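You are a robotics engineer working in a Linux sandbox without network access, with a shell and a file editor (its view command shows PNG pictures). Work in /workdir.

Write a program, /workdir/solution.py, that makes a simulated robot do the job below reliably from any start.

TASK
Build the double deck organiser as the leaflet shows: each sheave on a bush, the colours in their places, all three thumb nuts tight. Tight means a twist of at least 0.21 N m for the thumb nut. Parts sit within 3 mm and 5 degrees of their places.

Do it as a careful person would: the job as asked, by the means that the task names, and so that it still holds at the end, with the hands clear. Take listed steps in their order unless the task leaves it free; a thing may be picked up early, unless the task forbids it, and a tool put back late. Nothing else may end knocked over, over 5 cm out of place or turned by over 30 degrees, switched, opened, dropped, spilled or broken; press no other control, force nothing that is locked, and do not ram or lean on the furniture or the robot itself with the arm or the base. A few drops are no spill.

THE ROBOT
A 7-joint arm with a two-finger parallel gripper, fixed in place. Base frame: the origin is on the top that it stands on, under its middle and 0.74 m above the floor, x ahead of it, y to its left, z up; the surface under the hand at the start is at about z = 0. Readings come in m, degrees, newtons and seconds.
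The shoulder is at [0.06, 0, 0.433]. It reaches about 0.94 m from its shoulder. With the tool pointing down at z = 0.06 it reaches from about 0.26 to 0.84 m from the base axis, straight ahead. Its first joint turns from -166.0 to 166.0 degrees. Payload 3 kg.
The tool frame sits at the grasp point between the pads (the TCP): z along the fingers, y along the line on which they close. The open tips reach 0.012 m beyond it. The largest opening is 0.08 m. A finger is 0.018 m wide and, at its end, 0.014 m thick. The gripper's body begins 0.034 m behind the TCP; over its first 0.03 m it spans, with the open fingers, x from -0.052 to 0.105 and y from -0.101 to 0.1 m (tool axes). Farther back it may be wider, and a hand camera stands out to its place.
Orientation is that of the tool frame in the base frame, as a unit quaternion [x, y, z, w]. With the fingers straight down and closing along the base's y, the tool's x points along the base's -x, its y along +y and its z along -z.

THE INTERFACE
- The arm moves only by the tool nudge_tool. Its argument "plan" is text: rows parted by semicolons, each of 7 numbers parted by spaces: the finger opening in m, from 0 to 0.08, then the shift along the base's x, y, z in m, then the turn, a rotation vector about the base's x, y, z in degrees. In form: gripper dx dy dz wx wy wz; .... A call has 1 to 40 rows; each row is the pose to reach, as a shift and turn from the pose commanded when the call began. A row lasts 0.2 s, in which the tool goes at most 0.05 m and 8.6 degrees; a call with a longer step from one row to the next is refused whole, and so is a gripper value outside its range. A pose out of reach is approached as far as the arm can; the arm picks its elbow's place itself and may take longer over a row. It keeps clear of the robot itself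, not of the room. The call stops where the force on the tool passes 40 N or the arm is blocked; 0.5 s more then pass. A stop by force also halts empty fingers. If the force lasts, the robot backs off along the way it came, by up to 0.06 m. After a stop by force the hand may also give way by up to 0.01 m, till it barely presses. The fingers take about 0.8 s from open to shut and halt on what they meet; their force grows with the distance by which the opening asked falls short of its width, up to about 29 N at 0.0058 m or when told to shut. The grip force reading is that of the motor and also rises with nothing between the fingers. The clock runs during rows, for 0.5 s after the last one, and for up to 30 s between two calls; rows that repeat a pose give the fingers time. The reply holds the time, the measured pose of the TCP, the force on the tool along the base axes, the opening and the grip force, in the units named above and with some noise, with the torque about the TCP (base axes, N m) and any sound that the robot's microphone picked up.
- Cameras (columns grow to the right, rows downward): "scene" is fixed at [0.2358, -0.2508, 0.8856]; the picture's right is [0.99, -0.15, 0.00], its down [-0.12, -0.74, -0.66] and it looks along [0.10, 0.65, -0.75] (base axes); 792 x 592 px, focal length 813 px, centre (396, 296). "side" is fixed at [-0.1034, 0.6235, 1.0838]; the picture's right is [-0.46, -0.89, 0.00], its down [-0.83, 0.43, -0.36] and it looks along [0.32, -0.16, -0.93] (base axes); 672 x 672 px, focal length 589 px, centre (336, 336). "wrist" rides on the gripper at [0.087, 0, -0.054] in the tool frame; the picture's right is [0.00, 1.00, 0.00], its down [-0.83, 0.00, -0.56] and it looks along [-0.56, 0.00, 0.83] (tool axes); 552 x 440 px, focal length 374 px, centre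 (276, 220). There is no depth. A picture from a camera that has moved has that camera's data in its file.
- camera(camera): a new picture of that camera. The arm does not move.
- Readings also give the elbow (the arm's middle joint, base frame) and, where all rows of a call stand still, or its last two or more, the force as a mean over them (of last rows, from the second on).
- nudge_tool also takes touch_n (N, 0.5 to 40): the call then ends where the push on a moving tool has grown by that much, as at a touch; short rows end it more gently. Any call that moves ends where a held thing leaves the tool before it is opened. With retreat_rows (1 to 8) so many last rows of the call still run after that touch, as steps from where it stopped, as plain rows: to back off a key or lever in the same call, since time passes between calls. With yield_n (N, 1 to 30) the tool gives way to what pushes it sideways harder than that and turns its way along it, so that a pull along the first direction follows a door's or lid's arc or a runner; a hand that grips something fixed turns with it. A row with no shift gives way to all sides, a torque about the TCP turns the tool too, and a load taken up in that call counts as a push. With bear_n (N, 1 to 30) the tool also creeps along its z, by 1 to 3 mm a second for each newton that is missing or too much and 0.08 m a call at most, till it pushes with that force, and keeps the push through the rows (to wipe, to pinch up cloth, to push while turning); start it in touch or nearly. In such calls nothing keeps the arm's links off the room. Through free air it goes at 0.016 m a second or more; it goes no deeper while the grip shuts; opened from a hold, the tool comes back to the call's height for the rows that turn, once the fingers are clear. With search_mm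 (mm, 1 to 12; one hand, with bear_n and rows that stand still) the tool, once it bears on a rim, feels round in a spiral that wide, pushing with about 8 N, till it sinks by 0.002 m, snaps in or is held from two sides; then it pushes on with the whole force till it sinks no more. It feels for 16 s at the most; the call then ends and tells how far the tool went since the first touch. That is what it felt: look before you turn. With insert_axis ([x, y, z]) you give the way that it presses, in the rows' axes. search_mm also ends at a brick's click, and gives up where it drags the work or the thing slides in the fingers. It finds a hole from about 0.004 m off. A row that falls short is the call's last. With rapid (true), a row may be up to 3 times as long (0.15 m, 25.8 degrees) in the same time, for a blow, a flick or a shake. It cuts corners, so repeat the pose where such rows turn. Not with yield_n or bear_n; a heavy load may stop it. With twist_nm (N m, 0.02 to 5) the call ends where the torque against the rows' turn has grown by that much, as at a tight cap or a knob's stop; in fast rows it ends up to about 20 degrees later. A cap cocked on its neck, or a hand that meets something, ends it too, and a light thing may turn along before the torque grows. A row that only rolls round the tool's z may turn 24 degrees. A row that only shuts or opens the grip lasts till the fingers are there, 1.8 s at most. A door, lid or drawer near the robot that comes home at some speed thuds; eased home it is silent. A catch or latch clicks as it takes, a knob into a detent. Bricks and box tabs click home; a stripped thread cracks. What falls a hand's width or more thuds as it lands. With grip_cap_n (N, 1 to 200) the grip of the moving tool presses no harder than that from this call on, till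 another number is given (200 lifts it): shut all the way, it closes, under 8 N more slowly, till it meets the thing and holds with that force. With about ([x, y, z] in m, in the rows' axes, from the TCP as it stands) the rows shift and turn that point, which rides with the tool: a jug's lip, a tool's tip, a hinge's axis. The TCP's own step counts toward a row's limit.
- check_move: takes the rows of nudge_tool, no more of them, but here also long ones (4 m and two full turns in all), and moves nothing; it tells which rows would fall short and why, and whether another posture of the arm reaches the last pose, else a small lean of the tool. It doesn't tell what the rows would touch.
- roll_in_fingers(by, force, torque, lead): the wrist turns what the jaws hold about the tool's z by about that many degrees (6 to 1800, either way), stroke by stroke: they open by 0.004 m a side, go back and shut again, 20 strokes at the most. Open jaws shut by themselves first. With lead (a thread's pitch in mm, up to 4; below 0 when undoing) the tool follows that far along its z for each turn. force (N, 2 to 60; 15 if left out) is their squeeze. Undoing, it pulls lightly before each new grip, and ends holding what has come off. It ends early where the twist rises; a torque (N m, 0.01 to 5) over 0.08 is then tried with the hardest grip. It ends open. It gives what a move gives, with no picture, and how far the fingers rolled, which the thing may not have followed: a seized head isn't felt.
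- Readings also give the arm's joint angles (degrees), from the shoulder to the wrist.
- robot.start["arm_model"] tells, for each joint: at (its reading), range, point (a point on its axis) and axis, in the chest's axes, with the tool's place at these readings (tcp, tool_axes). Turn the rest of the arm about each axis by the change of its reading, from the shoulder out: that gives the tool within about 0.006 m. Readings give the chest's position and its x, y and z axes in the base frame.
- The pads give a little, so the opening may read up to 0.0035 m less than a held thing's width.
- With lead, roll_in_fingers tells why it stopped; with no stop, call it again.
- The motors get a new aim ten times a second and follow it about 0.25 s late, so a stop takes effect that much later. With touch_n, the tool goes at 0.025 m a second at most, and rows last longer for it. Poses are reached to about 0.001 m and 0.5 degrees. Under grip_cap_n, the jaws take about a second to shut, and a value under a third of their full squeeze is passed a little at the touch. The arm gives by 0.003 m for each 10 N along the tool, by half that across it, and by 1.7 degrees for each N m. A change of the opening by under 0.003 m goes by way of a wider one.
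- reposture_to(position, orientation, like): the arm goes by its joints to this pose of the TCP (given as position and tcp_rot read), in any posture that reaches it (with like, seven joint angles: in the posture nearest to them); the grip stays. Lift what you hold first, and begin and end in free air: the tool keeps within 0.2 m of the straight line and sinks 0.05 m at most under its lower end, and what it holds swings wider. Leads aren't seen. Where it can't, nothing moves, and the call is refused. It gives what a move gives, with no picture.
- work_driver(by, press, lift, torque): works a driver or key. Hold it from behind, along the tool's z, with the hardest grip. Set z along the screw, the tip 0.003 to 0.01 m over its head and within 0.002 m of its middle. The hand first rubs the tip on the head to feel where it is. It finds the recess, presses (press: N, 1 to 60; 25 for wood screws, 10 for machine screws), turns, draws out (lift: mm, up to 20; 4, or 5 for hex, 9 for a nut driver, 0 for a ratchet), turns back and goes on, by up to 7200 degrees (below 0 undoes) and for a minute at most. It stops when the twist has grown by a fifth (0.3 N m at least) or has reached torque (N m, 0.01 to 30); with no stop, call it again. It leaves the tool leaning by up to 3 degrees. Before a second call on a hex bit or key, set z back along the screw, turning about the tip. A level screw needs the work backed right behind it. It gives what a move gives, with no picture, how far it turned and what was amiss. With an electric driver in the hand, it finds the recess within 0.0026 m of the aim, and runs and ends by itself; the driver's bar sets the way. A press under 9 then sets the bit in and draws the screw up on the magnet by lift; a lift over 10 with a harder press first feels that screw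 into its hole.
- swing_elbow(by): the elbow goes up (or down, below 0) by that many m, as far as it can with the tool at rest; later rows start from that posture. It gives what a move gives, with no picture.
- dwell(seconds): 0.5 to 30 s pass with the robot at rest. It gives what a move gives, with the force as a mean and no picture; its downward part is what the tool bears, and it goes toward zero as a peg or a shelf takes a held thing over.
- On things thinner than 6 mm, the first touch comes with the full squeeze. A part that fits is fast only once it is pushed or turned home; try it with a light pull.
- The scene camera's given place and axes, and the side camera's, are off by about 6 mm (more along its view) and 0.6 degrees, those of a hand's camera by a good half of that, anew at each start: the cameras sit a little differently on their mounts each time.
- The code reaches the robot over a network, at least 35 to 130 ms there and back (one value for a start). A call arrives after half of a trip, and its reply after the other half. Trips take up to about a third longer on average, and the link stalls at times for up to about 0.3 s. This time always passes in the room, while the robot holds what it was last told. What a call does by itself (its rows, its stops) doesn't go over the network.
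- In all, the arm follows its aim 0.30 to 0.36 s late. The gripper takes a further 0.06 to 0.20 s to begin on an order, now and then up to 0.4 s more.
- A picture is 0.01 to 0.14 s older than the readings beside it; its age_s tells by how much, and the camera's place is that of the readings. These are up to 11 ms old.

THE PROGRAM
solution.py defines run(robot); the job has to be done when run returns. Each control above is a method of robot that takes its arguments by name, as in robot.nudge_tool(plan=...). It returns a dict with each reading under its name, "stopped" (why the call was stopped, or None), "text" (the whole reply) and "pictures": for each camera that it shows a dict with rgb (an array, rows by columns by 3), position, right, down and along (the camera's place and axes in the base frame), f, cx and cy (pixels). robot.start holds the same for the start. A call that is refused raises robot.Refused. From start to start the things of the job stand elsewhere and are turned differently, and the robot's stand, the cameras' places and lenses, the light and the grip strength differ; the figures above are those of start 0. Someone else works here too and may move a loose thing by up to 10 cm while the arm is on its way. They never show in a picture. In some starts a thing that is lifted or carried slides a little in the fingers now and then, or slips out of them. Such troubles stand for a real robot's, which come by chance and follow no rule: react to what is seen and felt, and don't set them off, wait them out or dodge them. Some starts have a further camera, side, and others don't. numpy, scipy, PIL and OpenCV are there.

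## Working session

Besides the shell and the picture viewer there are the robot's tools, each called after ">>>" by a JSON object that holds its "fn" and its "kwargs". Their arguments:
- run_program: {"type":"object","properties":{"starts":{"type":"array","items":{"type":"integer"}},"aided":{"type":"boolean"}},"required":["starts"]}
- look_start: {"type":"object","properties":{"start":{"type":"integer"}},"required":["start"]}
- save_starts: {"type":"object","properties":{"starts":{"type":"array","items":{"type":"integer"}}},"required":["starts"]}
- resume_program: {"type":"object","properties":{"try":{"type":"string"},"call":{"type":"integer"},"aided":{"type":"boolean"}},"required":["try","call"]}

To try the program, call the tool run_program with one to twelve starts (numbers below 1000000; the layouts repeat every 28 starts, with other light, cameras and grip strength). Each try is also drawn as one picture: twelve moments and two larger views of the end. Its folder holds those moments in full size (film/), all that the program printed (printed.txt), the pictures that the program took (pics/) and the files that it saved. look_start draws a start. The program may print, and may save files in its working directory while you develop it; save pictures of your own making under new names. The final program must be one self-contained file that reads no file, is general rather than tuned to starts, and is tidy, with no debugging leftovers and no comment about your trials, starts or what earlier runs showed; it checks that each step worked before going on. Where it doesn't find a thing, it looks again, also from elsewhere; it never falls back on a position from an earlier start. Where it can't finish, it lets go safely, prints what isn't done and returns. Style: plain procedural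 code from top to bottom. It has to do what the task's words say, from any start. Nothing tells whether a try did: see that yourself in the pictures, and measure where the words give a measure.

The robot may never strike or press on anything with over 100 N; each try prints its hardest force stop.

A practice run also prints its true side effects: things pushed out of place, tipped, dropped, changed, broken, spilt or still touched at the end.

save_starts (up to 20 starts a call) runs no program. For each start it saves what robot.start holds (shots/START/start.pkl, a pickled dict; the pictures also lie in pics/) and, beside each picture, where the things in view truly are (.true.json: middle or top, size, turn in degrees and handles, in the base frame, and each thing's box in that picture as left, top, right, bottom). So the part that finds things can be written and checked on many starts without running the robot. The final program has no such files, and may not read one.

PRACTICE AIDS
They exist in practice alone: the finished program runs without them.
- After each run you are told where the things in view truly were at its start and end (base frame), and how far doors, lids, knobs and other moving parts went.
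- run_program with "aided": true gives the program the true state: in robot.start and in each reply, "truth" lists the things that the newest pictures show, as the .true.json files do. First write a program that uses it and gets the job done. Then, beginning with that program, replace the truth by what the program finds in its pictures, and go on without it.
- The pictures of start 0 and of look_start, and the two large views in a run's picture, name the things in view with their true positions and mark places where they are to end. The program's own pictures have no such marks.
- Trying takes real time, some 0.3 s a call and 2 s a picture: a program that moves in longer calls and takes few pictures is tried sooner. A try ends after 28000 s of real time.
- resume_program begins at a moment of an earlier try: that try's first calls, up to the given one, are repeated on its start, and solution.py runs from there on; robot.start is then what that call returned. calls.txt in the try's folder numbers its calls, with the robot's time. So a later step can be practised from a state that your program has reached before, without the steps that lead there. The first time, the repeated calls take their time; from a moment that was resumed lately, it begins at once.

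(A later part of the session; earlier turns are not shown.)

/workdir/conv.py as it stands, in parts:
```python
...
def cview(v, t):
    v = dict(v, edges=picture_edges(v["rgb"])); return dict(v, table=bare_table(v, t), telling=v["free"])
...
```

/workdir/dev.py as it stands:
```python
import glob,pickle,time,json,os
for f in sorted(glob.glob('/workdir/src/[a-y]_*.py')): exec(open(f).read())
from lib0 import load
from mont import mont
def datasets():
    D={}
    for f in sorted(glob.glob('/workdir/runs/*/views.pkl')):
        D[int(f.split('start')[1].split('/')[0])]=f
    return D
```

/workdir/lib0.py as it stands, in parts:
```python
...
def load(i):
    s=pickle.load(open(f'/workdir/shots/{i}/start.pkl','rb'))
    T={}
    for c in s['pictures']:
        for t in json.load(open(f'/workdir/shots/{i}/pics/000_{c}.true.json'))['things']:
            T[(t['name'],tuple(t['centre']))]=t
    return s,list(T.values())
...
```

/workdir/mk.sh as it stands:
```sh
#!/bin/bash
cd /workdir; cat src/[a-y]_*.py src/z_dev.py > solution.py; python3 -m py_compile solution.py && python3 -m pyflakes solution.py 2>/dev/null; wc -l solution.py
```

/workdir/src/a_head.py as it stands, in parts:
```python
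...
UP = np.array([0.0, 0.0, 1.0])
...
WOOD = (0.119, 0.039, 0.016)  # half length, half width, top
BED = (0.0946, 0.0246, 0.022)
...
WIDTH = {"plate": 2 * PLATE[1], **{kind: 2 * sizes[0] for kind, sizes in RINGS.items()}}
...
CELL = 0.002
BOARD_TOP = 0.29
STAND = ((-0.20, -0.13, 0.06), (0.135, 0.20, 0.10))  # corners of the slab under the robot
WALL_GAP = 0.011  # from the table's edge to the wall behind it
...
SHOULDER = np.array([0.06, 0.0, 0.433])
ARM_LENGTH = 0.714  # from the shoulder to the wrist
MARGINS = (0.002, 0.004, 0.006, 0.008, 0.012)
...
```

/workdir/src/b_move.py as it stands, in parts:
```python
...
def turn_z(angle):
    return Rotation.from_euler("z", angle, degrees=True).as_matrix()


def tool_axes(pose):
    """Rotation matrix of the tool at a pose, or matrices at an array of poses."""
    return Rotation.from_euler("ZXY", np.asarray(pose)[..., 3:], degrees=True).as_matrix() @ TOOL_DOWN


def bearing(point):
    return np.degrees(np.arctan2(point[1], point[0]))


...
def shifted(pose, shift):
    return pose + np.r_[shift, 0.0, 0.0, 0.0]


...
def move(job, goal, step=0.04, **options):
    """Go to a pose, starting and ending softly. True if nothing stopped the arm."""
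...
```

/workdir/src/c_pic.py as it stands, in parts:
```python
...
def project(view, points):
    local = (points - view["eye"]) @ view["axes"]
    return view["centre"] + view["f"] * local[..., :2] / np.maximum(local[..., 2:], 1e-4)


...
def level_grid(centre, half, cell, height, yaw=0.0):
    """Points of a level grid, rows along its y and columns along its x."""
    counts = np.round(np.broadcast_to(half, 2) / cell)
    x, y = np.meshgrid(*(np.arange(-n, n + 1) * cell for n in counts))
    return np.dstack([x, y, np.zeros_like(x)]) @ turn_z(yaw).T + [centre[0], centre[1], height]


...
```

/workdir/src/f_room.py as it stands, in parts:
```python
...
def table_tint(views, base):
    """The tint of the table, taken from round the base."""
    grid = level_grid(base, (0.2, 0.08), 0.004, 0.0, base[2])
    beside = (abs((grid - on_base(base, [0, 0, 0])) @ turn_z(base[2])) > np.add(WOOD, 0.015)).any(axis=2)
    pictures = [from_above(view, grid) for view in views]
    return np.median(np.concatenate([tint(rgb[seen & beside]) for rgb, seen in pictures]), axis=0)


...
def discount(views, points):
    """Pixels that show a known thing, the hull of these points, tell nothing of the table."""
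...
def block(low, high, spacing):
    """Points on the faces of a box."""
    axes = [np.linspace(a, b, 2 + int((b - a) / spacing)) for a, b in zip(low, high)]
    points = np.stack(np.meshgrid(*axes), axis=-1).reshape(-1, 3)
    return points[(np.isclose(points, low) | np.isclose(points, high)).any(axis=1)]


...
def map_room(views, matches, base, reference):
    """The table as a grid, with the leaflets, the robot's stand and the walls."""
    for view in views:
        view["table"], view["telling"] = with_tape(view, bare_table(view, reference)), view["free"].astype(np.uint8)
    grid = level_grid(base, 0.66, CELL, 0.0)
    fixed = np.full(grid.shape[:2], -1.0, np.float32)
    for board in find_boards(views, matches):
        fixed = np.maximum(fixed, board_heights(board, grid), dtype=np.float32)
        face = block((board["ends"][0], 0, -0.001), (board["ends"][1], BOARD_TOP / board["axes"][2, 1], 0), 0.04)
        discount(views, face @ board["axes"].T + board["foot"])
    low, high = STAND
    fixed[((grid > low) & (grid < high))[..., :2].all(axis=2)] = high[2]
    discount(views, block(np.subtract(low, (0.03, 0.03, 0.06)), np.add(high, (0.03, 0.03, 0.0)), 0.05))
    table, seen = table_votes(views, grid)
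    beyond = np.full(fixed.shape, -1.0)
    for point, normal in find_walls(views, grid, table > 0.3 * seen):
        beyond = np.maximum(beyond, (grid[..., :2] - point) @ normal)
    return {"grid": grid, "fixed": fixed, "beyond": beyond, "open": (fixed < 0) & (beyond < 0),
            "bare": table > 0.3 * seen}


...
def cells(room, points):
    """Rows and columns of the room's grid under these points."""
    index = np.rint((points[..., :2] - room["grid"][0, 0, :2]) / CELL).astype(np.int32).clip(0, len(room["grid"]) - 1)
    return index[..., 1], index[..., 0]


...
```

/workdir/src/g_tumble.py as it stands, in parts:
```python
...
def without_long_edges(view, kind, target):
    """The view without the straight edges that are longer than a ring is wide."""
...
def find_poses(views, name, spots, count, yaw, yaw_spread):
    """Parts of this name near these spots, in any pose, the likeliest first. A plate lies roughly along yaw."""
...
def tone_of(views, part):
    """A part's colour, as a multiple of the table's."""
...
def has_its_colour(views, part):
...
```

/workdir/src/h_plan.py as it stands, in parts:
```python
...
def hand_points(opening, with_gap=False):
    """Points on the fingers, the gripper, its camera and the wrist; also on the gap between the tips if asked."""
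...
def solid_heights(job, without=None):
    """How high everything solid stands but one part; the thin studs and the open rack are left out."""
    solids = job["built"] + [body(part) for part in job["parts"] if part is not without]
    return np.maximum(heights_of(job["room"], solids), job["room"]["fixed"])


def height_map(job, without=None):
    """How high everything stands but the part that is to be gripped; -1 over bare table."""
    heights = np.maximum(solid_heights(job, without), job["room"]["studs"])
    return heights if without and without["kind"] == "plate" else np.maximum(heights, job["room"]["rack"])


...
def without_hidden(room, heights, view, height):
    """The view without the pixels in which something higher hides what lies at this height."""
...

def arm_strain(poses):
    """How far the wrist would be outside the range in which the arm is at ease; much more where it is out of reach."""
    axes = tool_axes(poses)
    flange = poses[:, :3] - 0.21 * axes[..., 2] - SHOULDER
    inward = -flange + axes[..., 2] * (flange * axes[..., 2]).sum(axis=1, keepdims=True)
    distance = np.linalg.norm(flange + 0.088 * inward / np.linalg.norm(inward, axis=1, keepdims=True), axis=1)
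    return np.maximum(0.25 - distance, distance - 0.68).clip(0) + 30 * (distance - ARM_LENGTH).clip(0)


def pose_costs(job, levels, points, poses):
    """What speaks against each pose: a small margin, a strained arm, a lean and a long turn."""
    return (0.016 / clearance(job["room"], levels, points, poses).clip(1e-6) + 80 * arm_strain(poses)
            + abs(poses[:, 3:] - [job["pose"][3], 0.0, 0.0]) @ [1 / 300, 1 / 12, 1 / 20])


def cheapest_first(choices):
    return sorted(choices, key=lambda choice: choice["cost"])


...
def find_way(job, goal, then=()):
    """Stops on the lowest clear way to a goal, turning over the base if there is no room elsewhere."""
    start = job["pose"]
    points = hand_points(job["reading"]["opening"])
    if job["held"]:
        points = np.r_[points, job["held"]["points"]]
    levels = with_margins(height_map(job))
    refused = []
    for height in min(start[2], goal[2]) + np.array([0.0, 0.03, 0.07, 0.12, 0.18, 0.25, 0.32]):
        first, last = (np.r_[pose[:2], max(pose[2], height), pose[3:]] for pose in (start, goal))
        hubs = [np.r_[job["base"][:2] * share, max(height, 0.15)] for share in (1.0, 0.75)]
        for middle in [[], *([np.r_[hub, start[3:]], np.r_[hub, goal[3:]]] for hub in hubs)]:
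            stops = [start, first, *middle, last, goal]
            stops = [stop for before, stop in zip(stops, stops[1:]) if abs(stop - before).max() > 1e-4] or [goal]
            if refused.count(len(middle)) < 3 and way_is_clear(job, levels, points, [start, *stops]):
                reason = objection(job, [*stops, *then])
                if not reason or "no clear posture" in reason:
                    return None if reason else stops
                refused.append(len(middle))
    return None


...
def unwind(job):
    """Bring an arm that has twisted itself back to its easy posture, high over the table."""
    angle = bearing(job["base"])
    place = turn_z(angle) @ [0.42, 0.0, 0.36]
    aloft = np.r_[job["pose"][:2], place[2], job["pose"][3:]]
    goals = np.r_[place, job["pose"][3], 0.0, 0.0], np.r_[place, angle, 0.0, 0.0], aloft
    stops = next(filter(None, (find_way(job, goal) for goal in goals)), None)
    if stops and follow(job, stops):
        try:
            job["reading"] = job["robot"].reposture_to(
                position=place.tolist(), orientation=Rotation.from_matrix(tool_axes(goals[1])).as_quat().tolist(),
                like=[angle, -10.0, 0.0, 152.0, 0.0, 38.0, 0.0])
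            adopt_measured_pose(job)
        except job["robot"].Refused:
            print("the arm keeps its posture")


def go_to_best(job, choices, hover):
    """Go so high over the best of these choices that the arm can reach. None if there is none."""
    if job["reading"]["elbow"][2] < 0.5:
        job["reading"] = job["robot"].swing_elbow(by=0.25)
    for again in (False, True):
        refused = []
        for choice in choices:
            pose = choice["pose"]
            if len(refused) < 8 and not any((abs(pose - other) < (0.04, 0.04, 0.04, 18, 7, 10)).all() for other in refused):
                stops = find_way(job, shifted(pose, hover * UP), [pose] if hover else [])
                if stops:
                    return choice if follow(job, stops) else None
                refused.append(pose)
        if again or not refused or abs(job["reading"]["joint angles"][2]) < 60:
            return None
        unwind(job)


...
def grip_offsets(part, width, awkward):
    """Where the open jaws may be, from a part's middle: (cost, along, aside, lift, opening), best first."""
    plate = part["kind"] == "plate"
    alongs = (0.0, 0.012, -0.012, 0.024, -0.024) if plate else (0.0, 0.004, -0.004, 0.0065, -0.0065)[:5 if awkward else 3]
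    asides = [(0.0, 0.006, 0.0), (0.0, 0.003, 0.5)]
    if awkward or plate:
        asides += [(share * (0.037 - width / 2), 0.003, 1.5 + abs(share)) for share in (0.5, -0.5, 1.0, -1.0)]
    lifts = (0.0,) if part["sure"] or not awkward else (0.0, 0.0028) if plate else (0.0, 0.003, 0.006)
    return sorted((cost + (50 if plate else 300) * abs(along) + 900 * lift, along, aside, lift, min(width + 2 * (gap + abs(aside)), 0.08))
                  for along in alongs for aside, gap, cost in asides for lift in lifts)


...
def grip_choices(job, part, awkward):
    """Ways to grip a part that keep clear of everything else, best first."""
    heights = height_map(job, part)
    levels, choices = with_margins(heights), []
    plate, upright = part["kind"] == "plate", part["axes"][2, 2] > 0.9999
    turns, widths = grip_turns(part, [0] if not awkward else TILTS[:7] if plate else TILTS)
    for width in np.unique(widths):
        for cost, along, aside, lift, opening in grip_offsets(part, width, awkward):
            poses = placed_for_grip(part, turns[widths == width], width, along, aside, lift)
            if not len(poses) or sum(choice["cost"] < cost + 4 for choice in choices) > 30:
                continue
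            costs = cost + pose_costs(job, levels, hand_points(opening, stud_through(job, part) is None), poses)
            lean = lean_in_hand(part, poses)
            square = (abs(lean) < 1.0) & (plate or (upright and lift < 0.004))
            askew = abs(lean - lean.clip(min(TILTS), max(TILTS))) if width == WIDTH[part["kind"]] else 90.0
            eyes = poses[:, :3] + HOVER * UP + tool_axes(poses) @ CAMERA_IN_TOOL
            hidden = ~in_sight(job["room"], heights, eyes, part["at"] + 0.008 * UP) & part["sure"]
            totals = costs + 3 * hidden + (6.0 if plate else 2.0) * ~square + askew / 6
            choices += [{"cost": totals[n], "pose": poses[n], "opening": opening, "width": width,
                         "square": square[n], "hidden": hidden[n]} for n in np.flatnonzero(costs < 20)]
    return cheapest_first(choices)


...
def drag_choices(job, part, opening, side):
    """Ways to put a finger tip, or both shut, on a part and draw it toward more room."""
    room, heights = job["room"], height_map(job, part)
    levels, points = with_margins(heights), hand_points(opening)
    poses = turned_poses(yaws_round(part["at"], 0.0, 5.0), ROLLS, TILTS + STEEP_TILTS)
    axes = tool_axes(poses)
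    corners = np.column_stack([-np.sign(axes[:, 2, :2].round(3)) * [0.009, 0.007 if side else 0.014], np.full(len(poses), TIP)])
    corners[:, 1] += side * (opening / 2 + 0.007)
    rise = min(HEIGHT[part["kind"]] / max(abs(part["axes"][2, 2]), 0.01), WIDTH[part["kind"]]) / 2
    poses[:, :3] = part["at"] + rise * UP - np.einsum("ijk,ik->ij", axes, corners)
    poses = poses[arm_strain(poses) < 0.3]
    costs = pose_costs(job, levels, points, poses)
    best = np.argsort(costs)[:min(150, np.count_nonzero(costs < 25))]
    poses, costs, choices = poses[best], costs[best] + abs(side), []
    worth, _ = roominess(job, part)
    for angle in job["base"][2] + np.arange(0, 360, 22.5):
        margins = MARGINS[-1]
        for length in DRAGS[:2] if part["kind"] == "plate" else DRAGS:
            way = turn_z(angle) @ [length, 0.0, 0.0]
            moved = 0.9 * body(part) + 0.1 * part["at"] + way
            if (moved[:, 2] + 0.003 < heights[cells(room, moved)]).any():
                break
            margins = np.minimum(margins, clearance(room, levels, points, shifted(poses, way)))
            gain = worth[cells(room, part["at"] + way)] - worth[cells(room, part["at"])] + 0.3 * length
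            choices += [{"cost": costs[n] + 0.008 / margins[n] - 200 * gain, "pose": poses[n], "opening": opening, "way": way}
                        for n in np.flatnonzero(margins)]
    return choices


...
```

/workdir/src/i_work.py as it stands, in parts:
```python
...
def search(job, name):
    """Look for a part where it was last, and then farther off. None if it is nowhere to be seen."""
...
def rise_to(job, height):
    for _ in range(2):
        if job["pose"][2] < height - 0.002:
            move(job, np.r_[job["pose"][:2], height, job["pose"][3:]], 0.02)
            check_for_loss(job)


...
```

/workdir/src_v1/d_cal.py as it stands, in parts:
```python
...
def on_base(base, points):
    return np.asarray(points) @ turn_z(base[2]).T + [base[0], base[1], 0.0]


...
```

```bash
cd /workdir && cat > r3.py <<'E'
from conv import *
import re
D=pickle.load(open('v/reach.pkl','rb'))
for r in [r for _,r in D if 'about the base' in r][:2]+[r for _,r in D if 'joint 4 at' in r][:5]: print(r)
ok,st,j4=pickle.load(open('v/reach2.pkl','rb'))
pts=hand_points(0.08); lo,hi=map(np.array,STAND)
def dist(p):
    w=pts@tool_axes(p[:6]).T+p[:3]; g=np.maximum(np.maximum(lo-w,w-hi),0); d=np.linalg.norm(g,axis=1)+np.maximum(lo-w,w-hi).max(axis=1).clip(None,0); i=d.argmin(); return d[i],pts[i],w[i]
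R=[(*dist(p),p) for p in st]
def grp(q):
    return 'drum2' if q[2]<-.151 else 'drum1' if q[2]<-.104 else 'camera' if q[0]>.05 else 'finger' if q[2]>-.0349 else 'conn' if q[0]<-.033 else 'body' 
import collections
G=collections.defaultdict(list)
for d,q,w,p in R: G[grp(q),'down' if p[8]<-.5 else 'in', 'front' if w[0]>.135 and -.13<w[1]<.2 else 'left' if w[1]>.2 and w[0]<.135 else 'right' if w[1]<-.13 and w[0]<.135 else 'top/corner'].append(d)
for k in sorted(G): print(k,len(G[k]),np.round(1e3*np.percentile(G[k],[10,50,90])))
for d,q,w,p in sorted(R,key=lambda r:-r[0])[:14]: print(round(d,3),p[:6])
E
python3 r3.py
```

```text
row 5, 6 (row 5: the arm would meet the robot's body; short by 0.13 m and 0.0 degrees; no clear posture reaches the last pose from here; it does with the tool turned by [0.0, 29.0, 6.0] degrees about the base axes)
row 3 (row 3: the arm would meet the robot's body; short by 0.016 m and 0.0 degrees; no clear posture reaches the last pose from here; it does with the tool turned by [-10.0, 11.0, -3.0] degrees about the base axes)
row 4, 5 (row 4: joint 4 at its end (1 is at the shoulder); short by 0.022 m and 0.0 degrees; no clear posture reaches the last pose from here)
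row 4, 5 (row 4: joint 4 at its end (1 is at the shoulder); short by 0.052 m and 0.0 degrees; no clear posture reaches the last pose from here; it does with the tool turned by [-4.0, 9.0, -11.0] degrees about the base axes)
row 3, 4 (row 3: joint 4 at its end (1 is at the shoulder); short by 0.106 m and 0.0 degrees; no clear posture reaches the last pose from here)
row 3, 4 (row 3: joint 4 at its end (1 is at the shoulder); short by 0.068 m and 0.0 degrees; no clear posture reaches the last pose from here)
row 2, 3 (row 2: joint 4 at its end (1 is at the shoulder); short by 0.064 m and 0.0 degrees; no clear posture reaches the last pose from here)
('body', 'down', 'front') 18 [ 2.  7. 24.]
('body', 'down', 'left') 11 [ 4.  9. 12.]
('body', 'down', 'right') 4 [ 3. 12. 24.]
('body', 'down', 'top/corner') 34 [-2.  2. 12.]
('body', 'in', 'front') 129 [ 3.  7. 14.]
('body', 'in', 'left') 50 [ 5. 11. 17.]
('body', 'in', 'right') 11 [2. 4. 6.]
('body', 'in', 'top/corner') 116 [-5.  1. 16.]
('camera', 'down', 'front') 8 [ 4.  8. 16.]
('camera', 'down', 'left') 7 [ 5.  8. 11.]
('camera', 'down', 'right') 1 [1. 1. 1.]
('camera', 'down', 'top/corner') 26 [-1.  1.  7.]
('camera', 'in', 'front') 79 [ 7.  9. 11.]
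('camera', 'in', 'left') 30 [ 7. 12. 14.]
('camera', 'in', 'right') 4 [1. 2. 3.]
('camera', 'in', 'top/corner') 42 [-8. -0. 14.]
('conn', 'down', 'front') 2 [16. 41. 66.]
('conn', 'down', 'right') 1 [7. 7. 7.]
('conn', 'down', 'top/corner') 2 [ 4. 10. 16.]
('conn', 'in', 'front') 13 [12. 19. 65.]
('conn', 'in', 'right') 6 [ 2.  5. 16.]
('conn', 'in', 'top/corner') 6 [ 3. 13. 16.]
('drum1', 'down', 'top/corner') 1 [5. 5. 5.]
('drum1', 'in', 'front') 16 [ 5. 13. 76.]
('drum1', 'in', 'left') 2 [10. 12. 14.]
('drum1', 'in', 'right') 4 [1. 2. 4.]
('drum1', 'in', 'top/corner') 13 [-2.  9. 21.]
('drum2', 'in', 'front') 9 [ 0.  7. 91.]
('drum2', 'in', 'left') 1 [6. 6. 6.]
('drum2', 'in', 'top/corner') 1 [3. 3. 3.]
('finger', 'down', 'front') 15 [ 7. 11. 47.]
('finger', 'down', 'left') 18 [ 5.  9. 14.]
('finger', 'down', 'right') 2 [3. 3. 3.]
('finger', 'down', 'top/corner') 30 [ 1.  4. 13.]
('finger', 'in', 'front') 1 [6. 6. 6.]
('finger', 'in', 'left') 1 [11. 11. 11.]
('finger', 'in', 'top/corner') 1 [15. 15. 15.]
0.095 [  0.288   0.025   0.015 173.828 -28.      0.   ]
0.095 [  0.338   0.056   0.015 192.085   0.     25.   ]
0.09 [  0.328   0.057   0.015 157.203 -28.     12.   ]
0.089 [  0.323   0.175   0.015 161.792 -28.     12.   ]
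0.086 [  0.32    0.067   0.015 196.347 -12.     25.   ]
0.072 [ 0.189 -0.2    0.161 85.952  0.    43.   ]
0.07 [  0.219  -0.015   0.151 -84.705 -28.    -25.   ]
0.068 [  0.256   0.065   0.015 178.563   0.      0.   ]
0.066 [  0.333   0.031   0.015 -31.513  12.    -25.   ]
0.055 [  0.214   0.022   0.131 -55.543 -28.      0.   ]
0.052 [  0.264   0.031   0.015 150.749 -12.      0.   ]
0.05 [  0.238   0.07    0.015 176.561   0.      0.   ]
0.048 [  0.146   0.393   0.015  -0.103  28.    -12.   ]
0.048 [   0.136   -0.155    0.142 -126.732  -28.     -40.   ]
```

```bash
cd /workdir && cat > r4.py <<'E'
from conv import *
import re
D=pickle.load(open('v/reach.pkl','rb'))
pts=hand_points(0.08); lo,hi=np.array([-0.2,-0.135,0.0]),np.array([0.146,0.212,0.102])
def wristp(poses):
    axes = tool_axes(poses); flange = poses[:, :3] - 0.21 * axes[..., 2] - SHOULDER
    inward = -flange + axes[..., 2] * (flange * axes[..., 2]).sum(axis=1, keepdims=True)
    return flange + 0.088 * inward / np.linalg.norm(inward, axis=1, keepdims=True)
def feats(P):
    w=pts@tool_axes(P).transpose(0,2,1)+P[:,None,:3]
    slab=np.maximum(lo-w,w-hi).max(axis=2).min(axis=1)
    col=np.hypot(w[...,0]-.06,w[...,1]).min(axis=1)
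    W=wristp(P); out=P[:,:2]-SHOULDER[:2]; out/=np.linalg.norm(out,axis=1)[:,None]
    return slab,col,(W[:,:2]*out).sum(axis=1),np.hypot(*W[:,:2].T),np.linalg.norm(W,axis=1)
rows=[]
for P,r in D:
    m=re.search(r'\(row (\d+): (.*?); short by ([\d.]+) m and ([\d.]+) deg',r)
    k=int(m.group(1))-1 if m else len(P)
    for i in range(max(len(P)-3,0),min(k+1,len(P))):
        rows.append((P[i], '' if i<k else m.group(2)[:28], 0 if i<k else float(m.group(3)),0 if i<k else float(m.group(4))))
P=np.array([r[0] for r in rows]); why=np.array([r[1] for r in rows]); slab,col,wr,wh,wd=feats(P); ok=why==''
q=[0,0.5,2,5,10,25]
for n,v in (('slab',slab),('col',col),('wr',wr),('wh',wh),('wd',wd)): print(n,np.percentile(v[ok],q))
for a,b,c,d in ((0.002,0,0,0),(0.002,0,0,.22),(0.002,.08,0,.22),(0.002,.08,.12,.22),(0.002,.09,.13,.22),(0.002,.10,.13,.225),(0.002,.09,.14,.23),(0.002,.09,.15,.24)):
    pr=(slab>a)&(col>b)&(wh>c)&(wd>d); print((a,b,c,d),'pred ok',pr.sum(),'of which fail',(pr&~ok).sum(),'missed ok',(~pr&ok).sum())
pr=(slab>.002)&(col>.09)&(wh>.13)&(wd>.22)
import collections; print(collections.Counter(why[pr&~ok]))
for i in np.flatnonzero(pr&~ok&np.char.startswith(why,'the arm'))[:16]: print(P[i],np.round([slab[i],col[i],wh[i],wd[i]],3),rows[i][2:])
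E
python3 r4.py
```

```text
slab [-0.029 -0.008 -0.001  0.009  0.023  0.06 ]
col [0.056 0.085 0.103 0.124 0.142 0.181]
wr [0.059 0.095 0.118 0.142 0.166 0.212]
wh [0.06  0.098 0.122 0.145 0.17  0.217]
wd [0.11  0.135 0.169 0.188 0.213 0.263]
(0.002, 0, 0, 0) pred ok 4536 of which fail 705 missed ok 117
(0.002, 0, 0, 0.22) pred ok 3522 of which fail 138 missed ok 564
(0.002, 0.08, 0, 0.22) pred ok 3519 of which fail 135 missed ok 564
(0.002, 0.08, 0.12, 0.22) pred ok 3498 of which fail 133 missed ok 583
(0.002, 0.09, 0.13, 0.22) pred ok 3475 of which fail 127 missed ok 600
(0.002, 0.1, 0.13, 0.225) pred ok 3418 of which fail 118 missed ok 648
(0.002, 0.09, 0.14, 0.23) pred ok 3375 of which fail 122 missed ok 695
(0.002, 0.09, 0.15, 0.24) pred ok 3242 of which fail 116 missed ok 822
Counter({np.str_('the arm would meet the robot'): 66, np.str_('joint 2, 7 at its end (1 is '): 18, np.str_('joint 7 at its end (1 is at '): 16, np.str_('joint 5 at its end (1 is at '): 9, np.str_('joint 1, 7 at its end (1 is '): 5, np.str_('joint 4 at its end (1 is at '): 4, np.str_('joint 2, 5 at its end (1 is '): 3, np.str_('joint 2, 4 at its end (1 is '): 2, np.str_('joint 4, 7 at its end (1 is '): 1, np.str_('joint 2, 4, 7 at its end (1 '): 1, np.str_('joint 5, 7 at its end (1 is '): 1, np.str_('joint 1 at its end (1 is at '): 1})
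[  0.018   0.387   0.165 230.294  28.     12.   ] [0.124 0.317 0.355 0.36 ] (0.031, 92.0)
[  0.022   0.391   0.165 208.786  12.     12.   ] [0.107 0.296 0.331 0.336] (0.041, 92.0)
[  0.161   0.381   0.165 216.301   0.     43.   ] [0.074 0.219 0.222 0.254] (0.012, 45.0)
[  0.077   0.456   0.015  55.393   0.    -40.   ] [0.071 0.266 0.289 0.391] (0.132, 0.0)
[  0.125   0.402   0.165 216.446   0.    -25.   ] [0.106 0.34  0.392 0.395] (0.02, 68.0)
[  0.215   0.341   0.165 211.168  28.    -25.   ] [0.082 0.335 0.428 0.431] (0.026, 89.0)
[  0.288   0.36    0.165 234.288  28.    -25.   ] [0.134 0.399 0.451 0.454] (0.012, 54.0)
[  0.064   0.457   0.165 191.067  28.     25.   ] [0.161 0.374 0.458 0.462] (0.051, 110.0)
[  0.058   0.397   0.165 227.845   0.      0.   ] [0.101 0.318 0.309 0.315] (0.02, 59.0)
[  0.257   0.377   0.165 238.118   0.      0.   ] [0.112 0.371 0.337 0.342] (0.003, 15.0)
[  0.092   0.479   0.165 211.562  12.      0.   ] [0.177 0.394 0.429 0.432] (0.039, 83.0)
[  0.146   0.447   0.165 199.223  12.     43.   ] [0.127 0.339 0.348 0.363] (0.029, 72.0)
[  0.298   0.376   0.165 217.847  28.    -25.   ] [0.155 0.417 0.489 0.492] (0.014, 59.0)
[  0.004   0.426   0.165 199.735  28.     43.   ] [0.121 0.339 0.416 0.427] (0.035, 73.0)
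[  0.224   0.448   0.165 224.767  12.      0.   ] [0.155 0.424 0.409 0.413] (0.015, 49.0)
[  0.113   0.461   0.165 193.7   -28.    -25.   ] [0.122 0.351 0.34  0.354] (0.024, 56.0)
```

```bash
cd /workdir && cat > r5.py <<'E'
from conv import *
import sys
def new_job(run):
    S = pickle.load(open(run + '/d001_survey.pkl', 'rb')); base = S['base']; room = S['room']; room['grid'] = level_grid(base, .66, CELL, 0)
    V=S['views'][0] + S['views'][1]
    return {"room": room, "base": base, "parts": S['parts'], "tint": table_tint(V, base), "held": None, "built": [on_base(base, block((-x, -y, 0), (x, y, z), 0.05)) for x, y, z in (WOOD, BED)], "pose": np.r_[base[:2], 0.2, bearing(base), 0, 0], "reading": {"opening": 0.08}}
def load_d(job,f):
    d=pickle.load(open(f,'rb')); job=dict(job)
    if 'parts' in d: job['parts']=d['parts']; job['built']=d['built']
    return d,job,[cview(v,job['tint']) for v in (d['views'][0] if 'views' in d else [d['view']])]
def crops(V,at,size=90,zoom=2):
    out=[]
    for v in V:
        u=project(v,at); out.append(cv2.resize(cv2.getRectSubPix(v['rgb'],(2*size,2*size),tuple(map(float,u))),None,fx=zoom,fy=zoom))
    return np.hstack(out)
def tl(p): return round(float(np.degrees(np.arccos(p['axes'][2,2].clip(-1,1)))))
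if __name__=='__main__':
    job0=new_job('runs/021_start4'); rows=[]
    for n in (53,69,71):
        d,job,V=load_d(job0,f'runs/021_start4/d{n:03d}_inspect.pkl'); part=d['part']
        rows.append(crops(V,part['at'],70))
        spots = part["at"] + np.mgrid[-3:4, -3:4, -3:4].reshape(3, -1).T * 0.004
        W=[without_hidden(job["room"], solid_heights(job), without_long_edges(v, part["kind"], part["at"]), part["at"][2]) for v in V]
        F=find_poses(W, part["name"], spots, 12000, 0, 3.0)
        print(n,[np.round(v['eye'],2) for v in V],[(np.round(p['at'],3).tolist(),tl(p),round(p['score'],2),has_its_colour(W,p),tone_of(W,p)) for p in (F[0],F[5],F[13])])
    cv2.imwrite('v/a.png',np.vstack(rows)[...,::-1])
E
python3 r5.py
```

```text
53 [array([0.14, 0.11, 0.24]), array([0.14, 0.11, 0.24]), array([0.31, 0.28, 0.32])] [([0.149, 0.128, 0.007], 0, 0.59, False, array([0.825, 0.909, 0.886])), ([0.15, 0.128, 0.006], 0, 0.55, False, array([0.83 , 0.905, 0.89 ])), ([0.149, 0.128, 0.008], 0, 0.52, False, array([0.825, 0.9  , 0.872]))]
69 [array([0.14, 0.11, 0.24]), array([0.31, 0.28, 0.32]), array([0.14, 0.11, 0.24])] [([0.149, 0.128, 0.007], 0, 0.55, False, array([0.733, 0.771, 0.774])), ([0.15, 0.128, 0.007], 0, 0.53, False, array([0.731, 0.781, 0.783])), ([0.149, 0.128, 0.007], 8, 0.51, False, array([0.746, 0.789, 0.801]))]
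71 [array([0.14, 0.11, 0.24]), array([0.31, 0.28, 0.32]), array([0.13, 0.11, 0.24])] [([0.149, 0.128, 0.007], 0, 0.53, False, array([0.753, 0.789, 0.799])), ([0.149, 0.128, 0.007], 0, 0.53, False, array([0.755, 0.79 , 0.789])), ([0.149, 0.128, 0.007], 0, 0.49, False, array([0.762, 0.806, 0.816]))]
```

View /workdir/v/a.png

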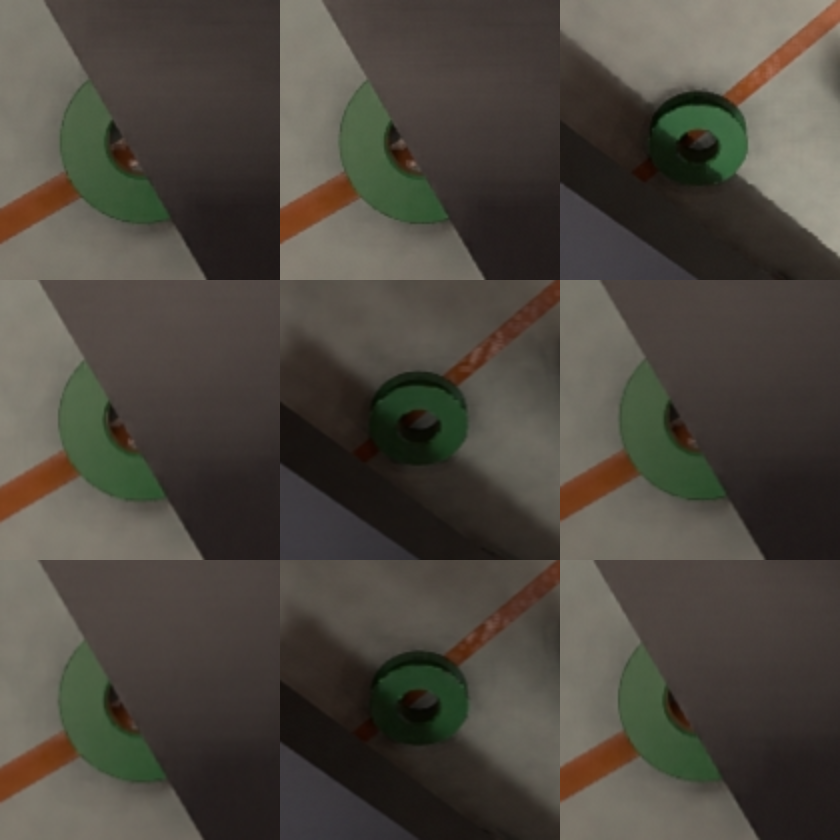

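```bash
cd /workdir && grep -n "grip name=green\|grip name=black" runs/021_start2/log.txt | cut -c1-200; awk '/grip name=green/{f=1} f&&n++<9' runs/021_start2/log.txt | cut -c1-160; awk '/grip name=black/{f=1} f&&n++<30' runs/021_start2/log.txt | grep -v check | cut -c1-160; grep -c check runs/021_start2/log.txt; grep "^#" runs/021_start2/log.txt | grep "catch\|twist\|roll\|setdown\|inspect" | cut -c1-220
```

```text
146:#33 grip name=green sheave cost=2.9 width=0.05 opening=0.062 square=True pose=[ 0.2416  0.0473  0.015  45.     -0.      0.    ]
304:#76 grip name=black sheave cost=2.4 width=0.05 opening=0.062 square=True pose=[  0.207    0.1374   0.015  160.      -0.       0.    ]
#33 grip name=green sheave cost=2.9 width=0.05 opening=0.062 square=True pose=[ 0.2416  0.0473  0.015  45.     -0.      0.    ]
  183 nudge 5 {'touch_n': 6.0} t283/213 [0.2425, 0.0472, 0.0353] F[-0.5, -0.1, 0.6] o0.0622 j3 -18 j7 -147 el 0.63  
  184 nudge 7 {'touch_n': 4.0} t285/214 [0.2428, 0.0475, 0.0153] F[0.7, -0.2, -0.1] o0.0622 j3 -18 j7 -147 el 0.60  
  185 nudge 1  t286/215 [0.2428, 0.0474, 0.0153] F[0.7, -1.0, 0.7] o0.0492 j3 -18 j7 -147 el 0.60  
#34 inhand shift=[-0.56  0.03  0.  ] score=0.44999998807907104
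  187 nudge 7  t288/217 [0.2426, 0.0473, 0.0876] F[-0.4, -0.6, -0.2] o0.0492 j3 -18 j7 -143 el 0.68  OUT
  188 nudge 2  t289/218 [0.2426, 0.0475, 0.0876] F[-0.5, -0.5, -0.4] o0.0492 j3 -18 j7 -143 el 0.68  OUT
  190 nudge 15  t293/220 [0.5222, -0.0087, 0.1136] F[1.0, 1.0, -0.3] o0.0492 j3 -30 j7 -82 el 0.66  
#35 slide drop=0.0 score=0.5
#76 grip name=black sheave cost=2.4 width=0.05 opening=0.062 square=True pose=[  0.207    0.1374   0.015  160.      -0.       0.    ]
  340 nudge 5 {'touch_n': 6.0} t538/421 [0.2067, 0.1363, 0.0344] F[0.6, 0.5, -0.5] o0.0614 j3 19 j7 -4 el 0.62  
  341 nudge 6 {'touch_n': 4.0} t540/421 [0.2067, 0.1371, 0.015] F[0.1, -0.7, 0.2] o0.0614 j3 19 j7 -4 el 0.60  
  342 nudge 1  t542/422 [0.2067, 0.1371, 0.0151] F[-0.6, -0.2, 0.2] o0.049 j3 19 j7 -4 el 0.60  
#77 inhand shift=[-1.27  0.02 -0.  ] score=0.3799999952316284
  344 nudge 7  t544/425 [0.2069, 0.1374, 0.1005] F[0.4, -0.1, 0.5] o0.049 j3 17 j7 -11 el 0.69  
  346 nudge 12  t548/427 [0.3797, 0.103, 0.107] F[-0.1, -0.6, -0.3] o0.049 j3 7 j7 -31 el 0.69  
  347 nudge 11  t550/429 [0.5212, -0.0098, 0.1132] F[0.3, 0.0, -1.1] o0.049 j3 15 j7 -24 el 0.67  
#78 slide drop=0.75 score=0.38999998569488525
  349 nudge 4 {'touch_n': 6.0} t552/431 [0.5214, -0.0089, 0.0986] F[-0.3, 0.2, -0.2] o0.049 j3 13 j7 -22 el 0.67  
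  350 nudge 21 {'touch_n': 8.0} t557/435 [0.5214, -0.0096, 0.0582] F[0.6, -0.7, 0.9] o0.049 j3 7 j7 -20 el 0.64  
#79 insert name=black sheave under=0.0431 force=[0.6, -0.7, 0.9] off=[ 0.3 -0.3  1.1]
  351 nudge 1  t558/436 [0.521, -0.0095, 0.0568] F[-0.8, -0.1, 0.4] o0.058 j3 7 j7 -20 el 0.63  
  352 nudge 3  t559/437 [0.5207, -0.0091, 0.0864] F[-0.1, 0.4, -0.2] o0.058 j3 11 j7 -22 el 0.66  
  353 nudge 2  t561/437 [0.5216, -0.0083, 0.0863] F[0.4, 0.0, -0.6] o0.028 j3 11 j7 -22 el 0.66  
  354 nudge 1  t562/438 [0.5216, -0.0084, 0.0863] F[0.9, 0.5, 0.6] o0.028 j3 11 j7 -22 el 0.66  
  355 nudge 11 {'touch_n': 6.0} t565/441 [0.522, -0.0085, 0.0691] F[-0.5, -0.3, 1.0] o0.028 j3 9 j7 -20 el 0.64 stopped in row 11: TOUCH 
#80 feel name=black sheave excess=0.1 force=[-0.5, -0.3, 1.0] touched=True
  356 nudge 4  t566/442 [0.522, -0.0087, 0.1201] F[-1.3, -0.4, -0.3] o0.028 j3 16 j7 -25 el 0.68  
  358 nudge 11  t570/444 [0.543, 0.1976, 0.1102] F[-0.9, 0.1, 0.3] o0.028 j3 17 j7 -6 el 0.65  
  359 nudge 1  t571/445 [0.543, 0.1974, 0.1101] F[0.6, 0.2, 0.2] o0.08 j3 17 j7 -6 el 0.65  
#81 close shift=[0.4 0.4 0. ] seen=(0.5397,0.1691,0.0170 t0 s0.81 err[1 0 0] T0)
  362 nudge 2  t573/448 [0.543, 0.1974, 0.11] F[-0.8, 0.0, 1.5] o0.08 j3 17 j7 -6 el 0.65  
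#82 grip name=cover plate cost=5.7 width=0.04 opening=0.08 square=True pose=[ 0.5428  0.1984  0.0255 48.7    -0.      0.    ]
  363 nudge 5 {'touch_n': 6.0} t576/450 [0.543, 0.1982, 0.0462] F[0.5, 0.4, 0.3] o0.08 j3 12 j7 -3 el 0.61  
  364 nudge 7 {'touch_n': 4.0} t578/450 [0.5429, 0.1986, 0.0258] F[0.4, -0.7, -0.2] o0.08 j3 10 j7 -2 el 0.59  
  365 nudge 1  t581/452 [0.543, 0.1986, 0.0262] F[-0.6, 0.1, 2.6] o0.039 j3 10 j7 -2 el 0.59  
#83 inhand shift=[ 0.89 -0.24  0.  ] score=0.7699999809265137
  367 nudge 7  t583/454 [0.5427, 0.1982, 0.11] F[0.4, 0.4, -1.8] o0.039 j3 17 j7 -6 el 0.65  
  369 nudge 8  t586/456 [0.5833, 0.0528, 0.1106] F[0.4, 0.3, -1.1] o0.039 j3 17 j7 -20 el 0.65  
3
#92 roll rolled=1080.0 stopped=None pose=[   0.6094    0.0792    0.0833 -134.8654   -0.0975    0.6606]
#93 roll rolled=900.0 stopped=None pose=[   0.6099    0.0794    0.0805 -135.0783    0.1751    0.4237]
#94 roll rolled=434.0 stopped=the twist at the wrist rose to the torque asked for pose=[ 0.6099  0.0793  0.0792  2.1773  0.108  -0.3458]
#95 twist before=0.04 turned=-3.07 stopped=stopped in row 10: the torque grew by the amount asked; the commanded pose is now the measured one after=0.08
#98 inspect name=nut n=3 exp=(0.3968,0.3106,0.0075 t0 s0.81 err[-141  -96   -1] T0) seen=(0.3967,0.3099,0.0075 t0 s0.60 err[-141  -97   -1] T0)
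#103 roll rolled=1080.0 stopped=None pose=[   0.5658    0.0354    0.084  -134.3544   -0.2723    0.2389]
#104 roll rolled=900.0 stopped=None pose=[   0.566     0.0356    0.081  -133.9939    0.0288    0.361 ]
#105 roll rolled=181.0 stopped=the twist at the wrist rose to the torque asked for pose=[ 0.5664  0.0355  0.0806 25.768   0.2679 -0.884 ]
#106 twist before=-0.04 turned=-8.11 stopped=stopped in row 23: the torque grew by the amount asked; the commanded pose is now the measured one after=-0.12
#109 inspect name=nut n=3 exp=(0.5373,0.4065,0.0075 t0 s0.72 err[-1  0 -1] T0) seen=(0.5373,0.4062,0.0075 t0 s0.70 err[-1 -1 -1] T0)
#114 roll rolled=1090.0 stopped=None pose=[   0.5221   -0.0081    0.084  -144.2532   -0.0352   -0.109 ]
#115 roll rolled=900.0 stopped=None pose=[   0.522    -0.0082    0.0809 -144.365    -0.4636   -0.6936]
#116 roll rolled=181.0 stopped=the twist at the wrist rose to the torque asked for pose=[ 0.5221 -0.0085  0.08   15.7419 -0.0037  0.8099]
#117 twist before=-0.05 turned=-8.23 stopped=stopped in row 25: the torque grew by the amount asked; the commanded pose is now the measured one after=-0.13
```

```bash
cd /workdir && cat >> r4.py <<'E'
print()
hi_=P[:,2]>.1
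for lab,sel in (('high',hi_),('low',~hi_)):
  for a in np.arange(.08,.28,.02):
    g=sel&(slab>.002)&(wd>a)&(wd<a+.02)
    if g.any(): print(lab,round(a,2),g.sum(),round(ok[g].mean(),2), 'wh<.12:',(g&(wh<.12)).sum(), round(ok[g&(wh>.12)].mean(),2) if (g&(wh>.12)).any() else '')
E
python3 r4.py | tail -22
```

```text
[  0.257   0.377   0.165 238.118   0.      0.   ] [0.112 0.371 0.337 0.342] (0.003, 15.0)
[  0.092   0.479   0.165 211.562  12.      0.   ] [0.177 0.394 0.429 0.432] (0.039, 83.0)
[  0.146   0.447   0.165 199.223  12.     43.   ] [0.127 0.339 0.348 0.363] (0.029, 72.0)
[  0.298   0.376   0.165 217.847  28.    -25.   ] [0.155 0.417 0.489 0.492] (0.014, 59.0)
[  0.004   0.426   0.165 199.735  28.     43.   ] [0.121 0.339 0.416 0.427] (0.035, 73.0)
[  0.224   0.448   0.165 224.767  12.      0.   ] [0.155 0.424 0.409 0.413] (0.015, 49.0)
[  0.113   0.461   0.165 193.7   -28.    -25.   ] [0.122 0.351 0.34  0.354] (0.024, 56.0)

high 0.08 72 0.0 wh<.12: 72 
high 0.1 126 0.03 wh<.12: 126 
high 0.12 146 0.17 wh<.12: 117 0.0
high 0.14 134 0.2 wh<.12: 38 0.18
high 0.16 134 0.61 wh<.12: 9 0.62
high 0.18 169 0.82 wh<.12: 1 0.82
high 0.2 183 0.93 wh<.12: 0 0.93
high 0.22 199 0.95 wh<.12: 0 0.95
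high 0.24 230 0.93 wh<.12: 0 0.93
high 0.26 236 0.97 wh<.12: 0 0.97
low 0.2 1 1.0 wh<.12: 1 
low 0.22 15 0.93 wh<.12: 11 1.0
low 0.24 47 0.96 wh<.12: 7 0.98
low 0.26 108 0.94 wh<.12: 4 0.95
```

```bash
cd /workdir && python3 - <<'E'
def sub(p,*pairs):
    s=open(p).read()
    for a,b in pairs:
        assert s.count(a)==1,(p,a,s.count(a)); s=s.replace(a,b)
    open(p,'w').write(s)
sub('src/a_head.py',
('STAND = ((-0.20, -0.13, 0.06), (0.135, 0.20, 0.10))  # corners of the slab under the robot','STAND = ((-0.20, -0.135, 0.06), (0.146, 0.212, 0.102))  # corners of the slab under the robot\nCOLUMN = 0.085  # radius of the robot under its shoulder'),
('ARM_LENGTH = 0.714  # from the shoulder to the wrist','EASY_REACH, FULL_REACH = (0.25, 0.68), (0.205, 0.716)  # from the shoulder to the wrist'))
s=open('src/h_plan.py').read()
old=s[s.index('def arm_strain'):s.index('def pose_costs')]
sub('src/h_plan.py',(old,'''def wrist_reach(poses):
    axes = tool_axes(poses)
    flange = poses[:, :3] - 0.21 * axes[..., 2] - SHOULDER
    inward = -flange + axes[..., 2] * (flange * axes[..., 2]).sum(axis=1, keepdims=True)
    return np.linalg.norm(flange + 0.088 * inward / np.linalg.norm(inward, axis=1, keepdims=True), axis=1)


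def arm_strain(poses):
    """How far the wrist would be outside the range in which the arm is at ease; much more where it is out of reach."""
    reach = wrist_reach(poses)
    return abs(reach - reach.clip(*EASY_REACH)) + 30 * abs(reach - reach.clip(*FULL_REACH))


def lifted(pose, height):
    """The pose at this height or more, moved out from the robot where the arm cannot fold so tightly."""
    outward = turn_z(bearing(pose[:3] - SHOULDER))[:, 0]
    poses = np.array([shifted(pose, max(height - pose[2], 0.0) * UP + way * outward) for way in np.arange(0.0, 0.2, 0.005)])
    return poses[np.argmax(wrist_reach(poses) > FULL_REACH[0] + 0.005)] if height > pose[2] else pose


'''),
('first, last = (np.r_[pose[:2], max(pose[2], height), pose[3:]] for pose in (start, goal))','first, last = lifted(start, height), lifted(goal, height)'),
('aloft = np.r_[job["pose"][:2], place[2], job["pose"][3:]]','aloft = lifted(job["pose"], place[2])'),
('stops = find_way(job, shifted(pose, hover * UP), [pose] if hover else [])','stops = find_way(job, lifted(pose, pose[2] + hover), [pose] if hover else [])'),
('len(refused) < 8 and','len(refused) < 12 and'),
('''    alongs = (0.0, 0.012, -0.012, 0.024, -0.024) if plate else (0.0, 0.004, -0.004, 0.0065, -0.0065)[:5 if awkward else 3]
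''','''    far = 0.013 if width == WIDTH["sheave"] else 0.0065
    alongs = (0.0, 0.012, -0.012, 0.024, -0.024) if plate else (0.0, 0.004, -0.004, far, -far)[:5 if awkward else 3]
'''),
('square = (abs(lean) < 1.0) & (plate or (upright and lift < 0.004))','square = (abs(lean) < 1.0) & (plate or (upright and lift < 0.004 and abs(along) < 0.007))'),
('''    poses[:, :3] = part["at"] + rise * UP - np.einsum("ijk,ik->ij", axes, corners)
    poses = poses[arm_strain(poses) < 0.3]
''','''    poses[:, :3] = part["at"] + rise * UP - np.einsum("ijk,ik->ij", axes, corners)
    if part["kind"] == "sheave" and part["axes"][2, 2] > 0.9:
        poses[:, :2] -= 0.017 * axes[:, :2, 2] / np.linalg.norm(axes[:, :2, 2], axis=1, keepdims=True).clip(0.01)
    poses = poses[arm_strain(poses) < 0.3]
'''))
sub('src/f_room.py',('''    discount(views, block(np.subtract(low''','''    fixed[np.linalg.norm((grid - SHOULDER)[..., :2], axis=2) < COLUMN] = SHOULDER[2]
    discount(views, block(np.subtract(low'''))
sub('src/i_work.py',('move(job, np.r_[job["pose"][:2], height, job["pose"][3:]], 0.02)','move(job, lifted(job["pose"], height), 0.02)'))
E
cat > r6.py <<'E'
from r5 import *
job0=new_job('runs/021_start4')
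low,high=STAND; R=job0['room']; g=R['grid']; R['fixed'][((g > low) & (g < high))[..., :2].all(axis=2)] = high[2]; R['fixed'][np.linalg.norm((g - SHOULDER)[..., :2], axis=2) < COLUMN] = SHOULDER[2]
s0=[p for p in job0['parts'] if p['name']=='green sheave'][0]
for at in ((.205,.159),(.148,.128),(.161,-.068),(.166,.217),(.089,.253),(.191,-.069),(.177,.234),(.212,.033)):
    s0['at']=np.r_[at,.007]; t0=time.time()
    C=[c for c in grip_choices(job0,s0,False) if c['cost']<5.5 and c['square']] or grip_choices(job0,s0,True)
    print(at,len(C),[(round(x['cost'],1),np.round(x['pose'][3:]).astype(int).tolist(),x['opening'],np.round(1e3*(x['pose'][:3]-s0['at'])).astype(int).tolist(),np.round(1e3*(lifted(x['pose'],.1)-x['pose'])[:2]).tolist()) for x in C[:2]],round(time.time()-t0))
    if not C or C[0]['cost']>10:
        D=cheapest_first([c for f in ((0.0, 0), (0.08, 1), (0.08, -1)) for c in drag_choices(job0,s0,*f)])
        print('   drag',len(D),[(round(x['cost'],1),np.round(x['pose'][3:]).astype(int).tolist(),x['opening'],np.round(1e3*x['way']).tolist()) for x in D[:2]],round(time.time()-t0))
E
python3 r6.py | sed 's/np.float64//g'
```

```text
(0.205, 0.159) 8 [((14.2), [55, 0, 35], (0.07999999999999999), [0, 20, 11], [0.0, 0.0]), ((15.5), [50, 0, 35], (0.07999999999999999), [-4, 13, 11], [0.0, 0.0])] 8
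   drag 12033 [((-5.2), [-50, -6, 0], 0.08, [34.0, 34.0, 0.0]), ((-5.1), [-50, -6, 0], 0.08, [25.0, 25.0, 0.0])] 25
(0.148, 0.128) 0 [] 6
   drag 0 [] 13
(0.161, -0.068) 0 [] 8
   drag 0 [] 13
(0.166, 0.217) 267 [((5.8), [45, 0, 35], (0.062), [2, 2, 11], [0.0, 0.0]), ((5.8), [40, 0, 35], (0.062), [3, 2, 11], [0.0, 0.0])] 3
(0.089, 0.253) 259 [((5.3), [260, 0, -25], (0.062), [0, 2, 11], [0.0, 0.0]), ((5.6), [70, 0, 43], (0.062), [1, 4, 11], [0.0, 0.0])] 2
(0.191, -0.069) 0 [] 9
   drag 0 [] 17
(0.177, 0.234) 492 [((5.1), [-5, 0, 18], (0.062), [2, 0, 10], [0.0, 0.0]), ((5.3), [175, 0, -18], (0.062), [2, 0, 10], [0.0, 0.0])] 1
(0.212, 0.033) 0 [] 6
   drag 0 [] 13
```

```bash
cd /workdir && cat > r7.py <<'E'
from r5 import *
def show(job,x0,x1,y0,y1,z=3,part=None):
    H=height_map(job,part); g=job['room']['grid']
    r0,c0=cells(job['room'],np.array([x0,y0,0.])); r1,c1=cells(job['room'],np.array([x1,y1,0.]))
    h=H[r0:r1,c0:c1]; im=cv2.applyColorMap(np.uint8(255*(h/.13).clip(0,1)),cv2.COLORMAP_JET); im[h<0]=255
    im[(h<0)&~job['room']['bare'][r0:r1,c0:c1]]=200
    return cv2.resize(im,None,fx=z,fy=z,interpolation=cv2.INTER_NEAREST)[::-1]
if __name__=='__main__':
    a=show(new_job('runs/021_start4'),0,.5,-.1,.4,2); b=show(new_job('runs/021_start2'),0,.5,-.1,.4,2)
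    cv2.imwrite('v/a.png',np.hstack([a,b[:len(a)]]) if len(a)<=len(b) else np.hstack([a[:len(b)],b]))
E
python3 r7.py
```

```text
(no output)
```

View /workdir/v/a.png

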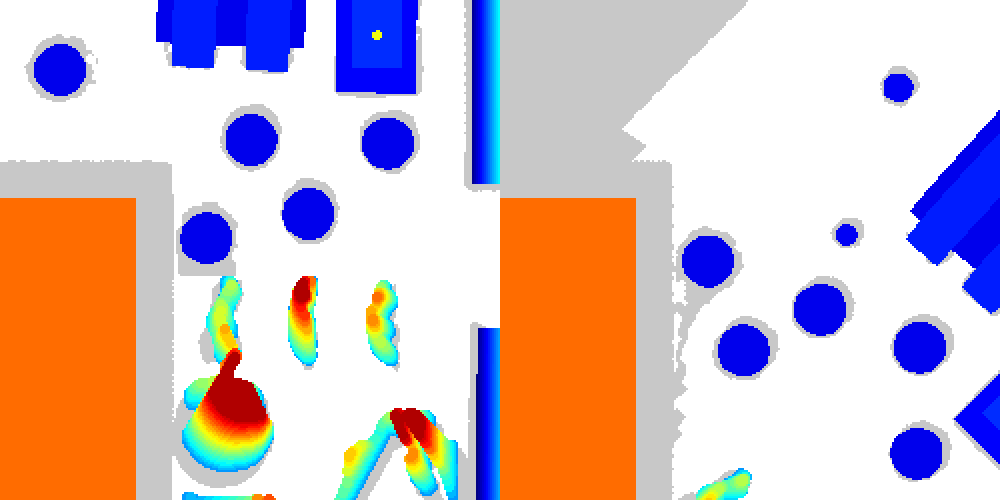

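```bash
cd /workdir
./mk.sh; cat > sm.sh <<'E'
#!/bin/bash
# short summary of a run's notable events
for d in "$@"; do echo "== $d $(tail -1 $d/printed.txt | cut -c1-80)"; grep "^#" $d/log.txt | grep -v " close \| inhand \| slide \| insert \| roll " | grep -v " feel .*excess=-\?0\.[0-9] \| grip .*cost=[0-5]\.[0-9] .*square=True\| twist .*torque grew" | sed 's/np.float64//g; s/  */ /g; s/name=//' | cut -c1-${W:-170}; done
E
chmod +x sm.sh
```

```text
1950 solution.py
```

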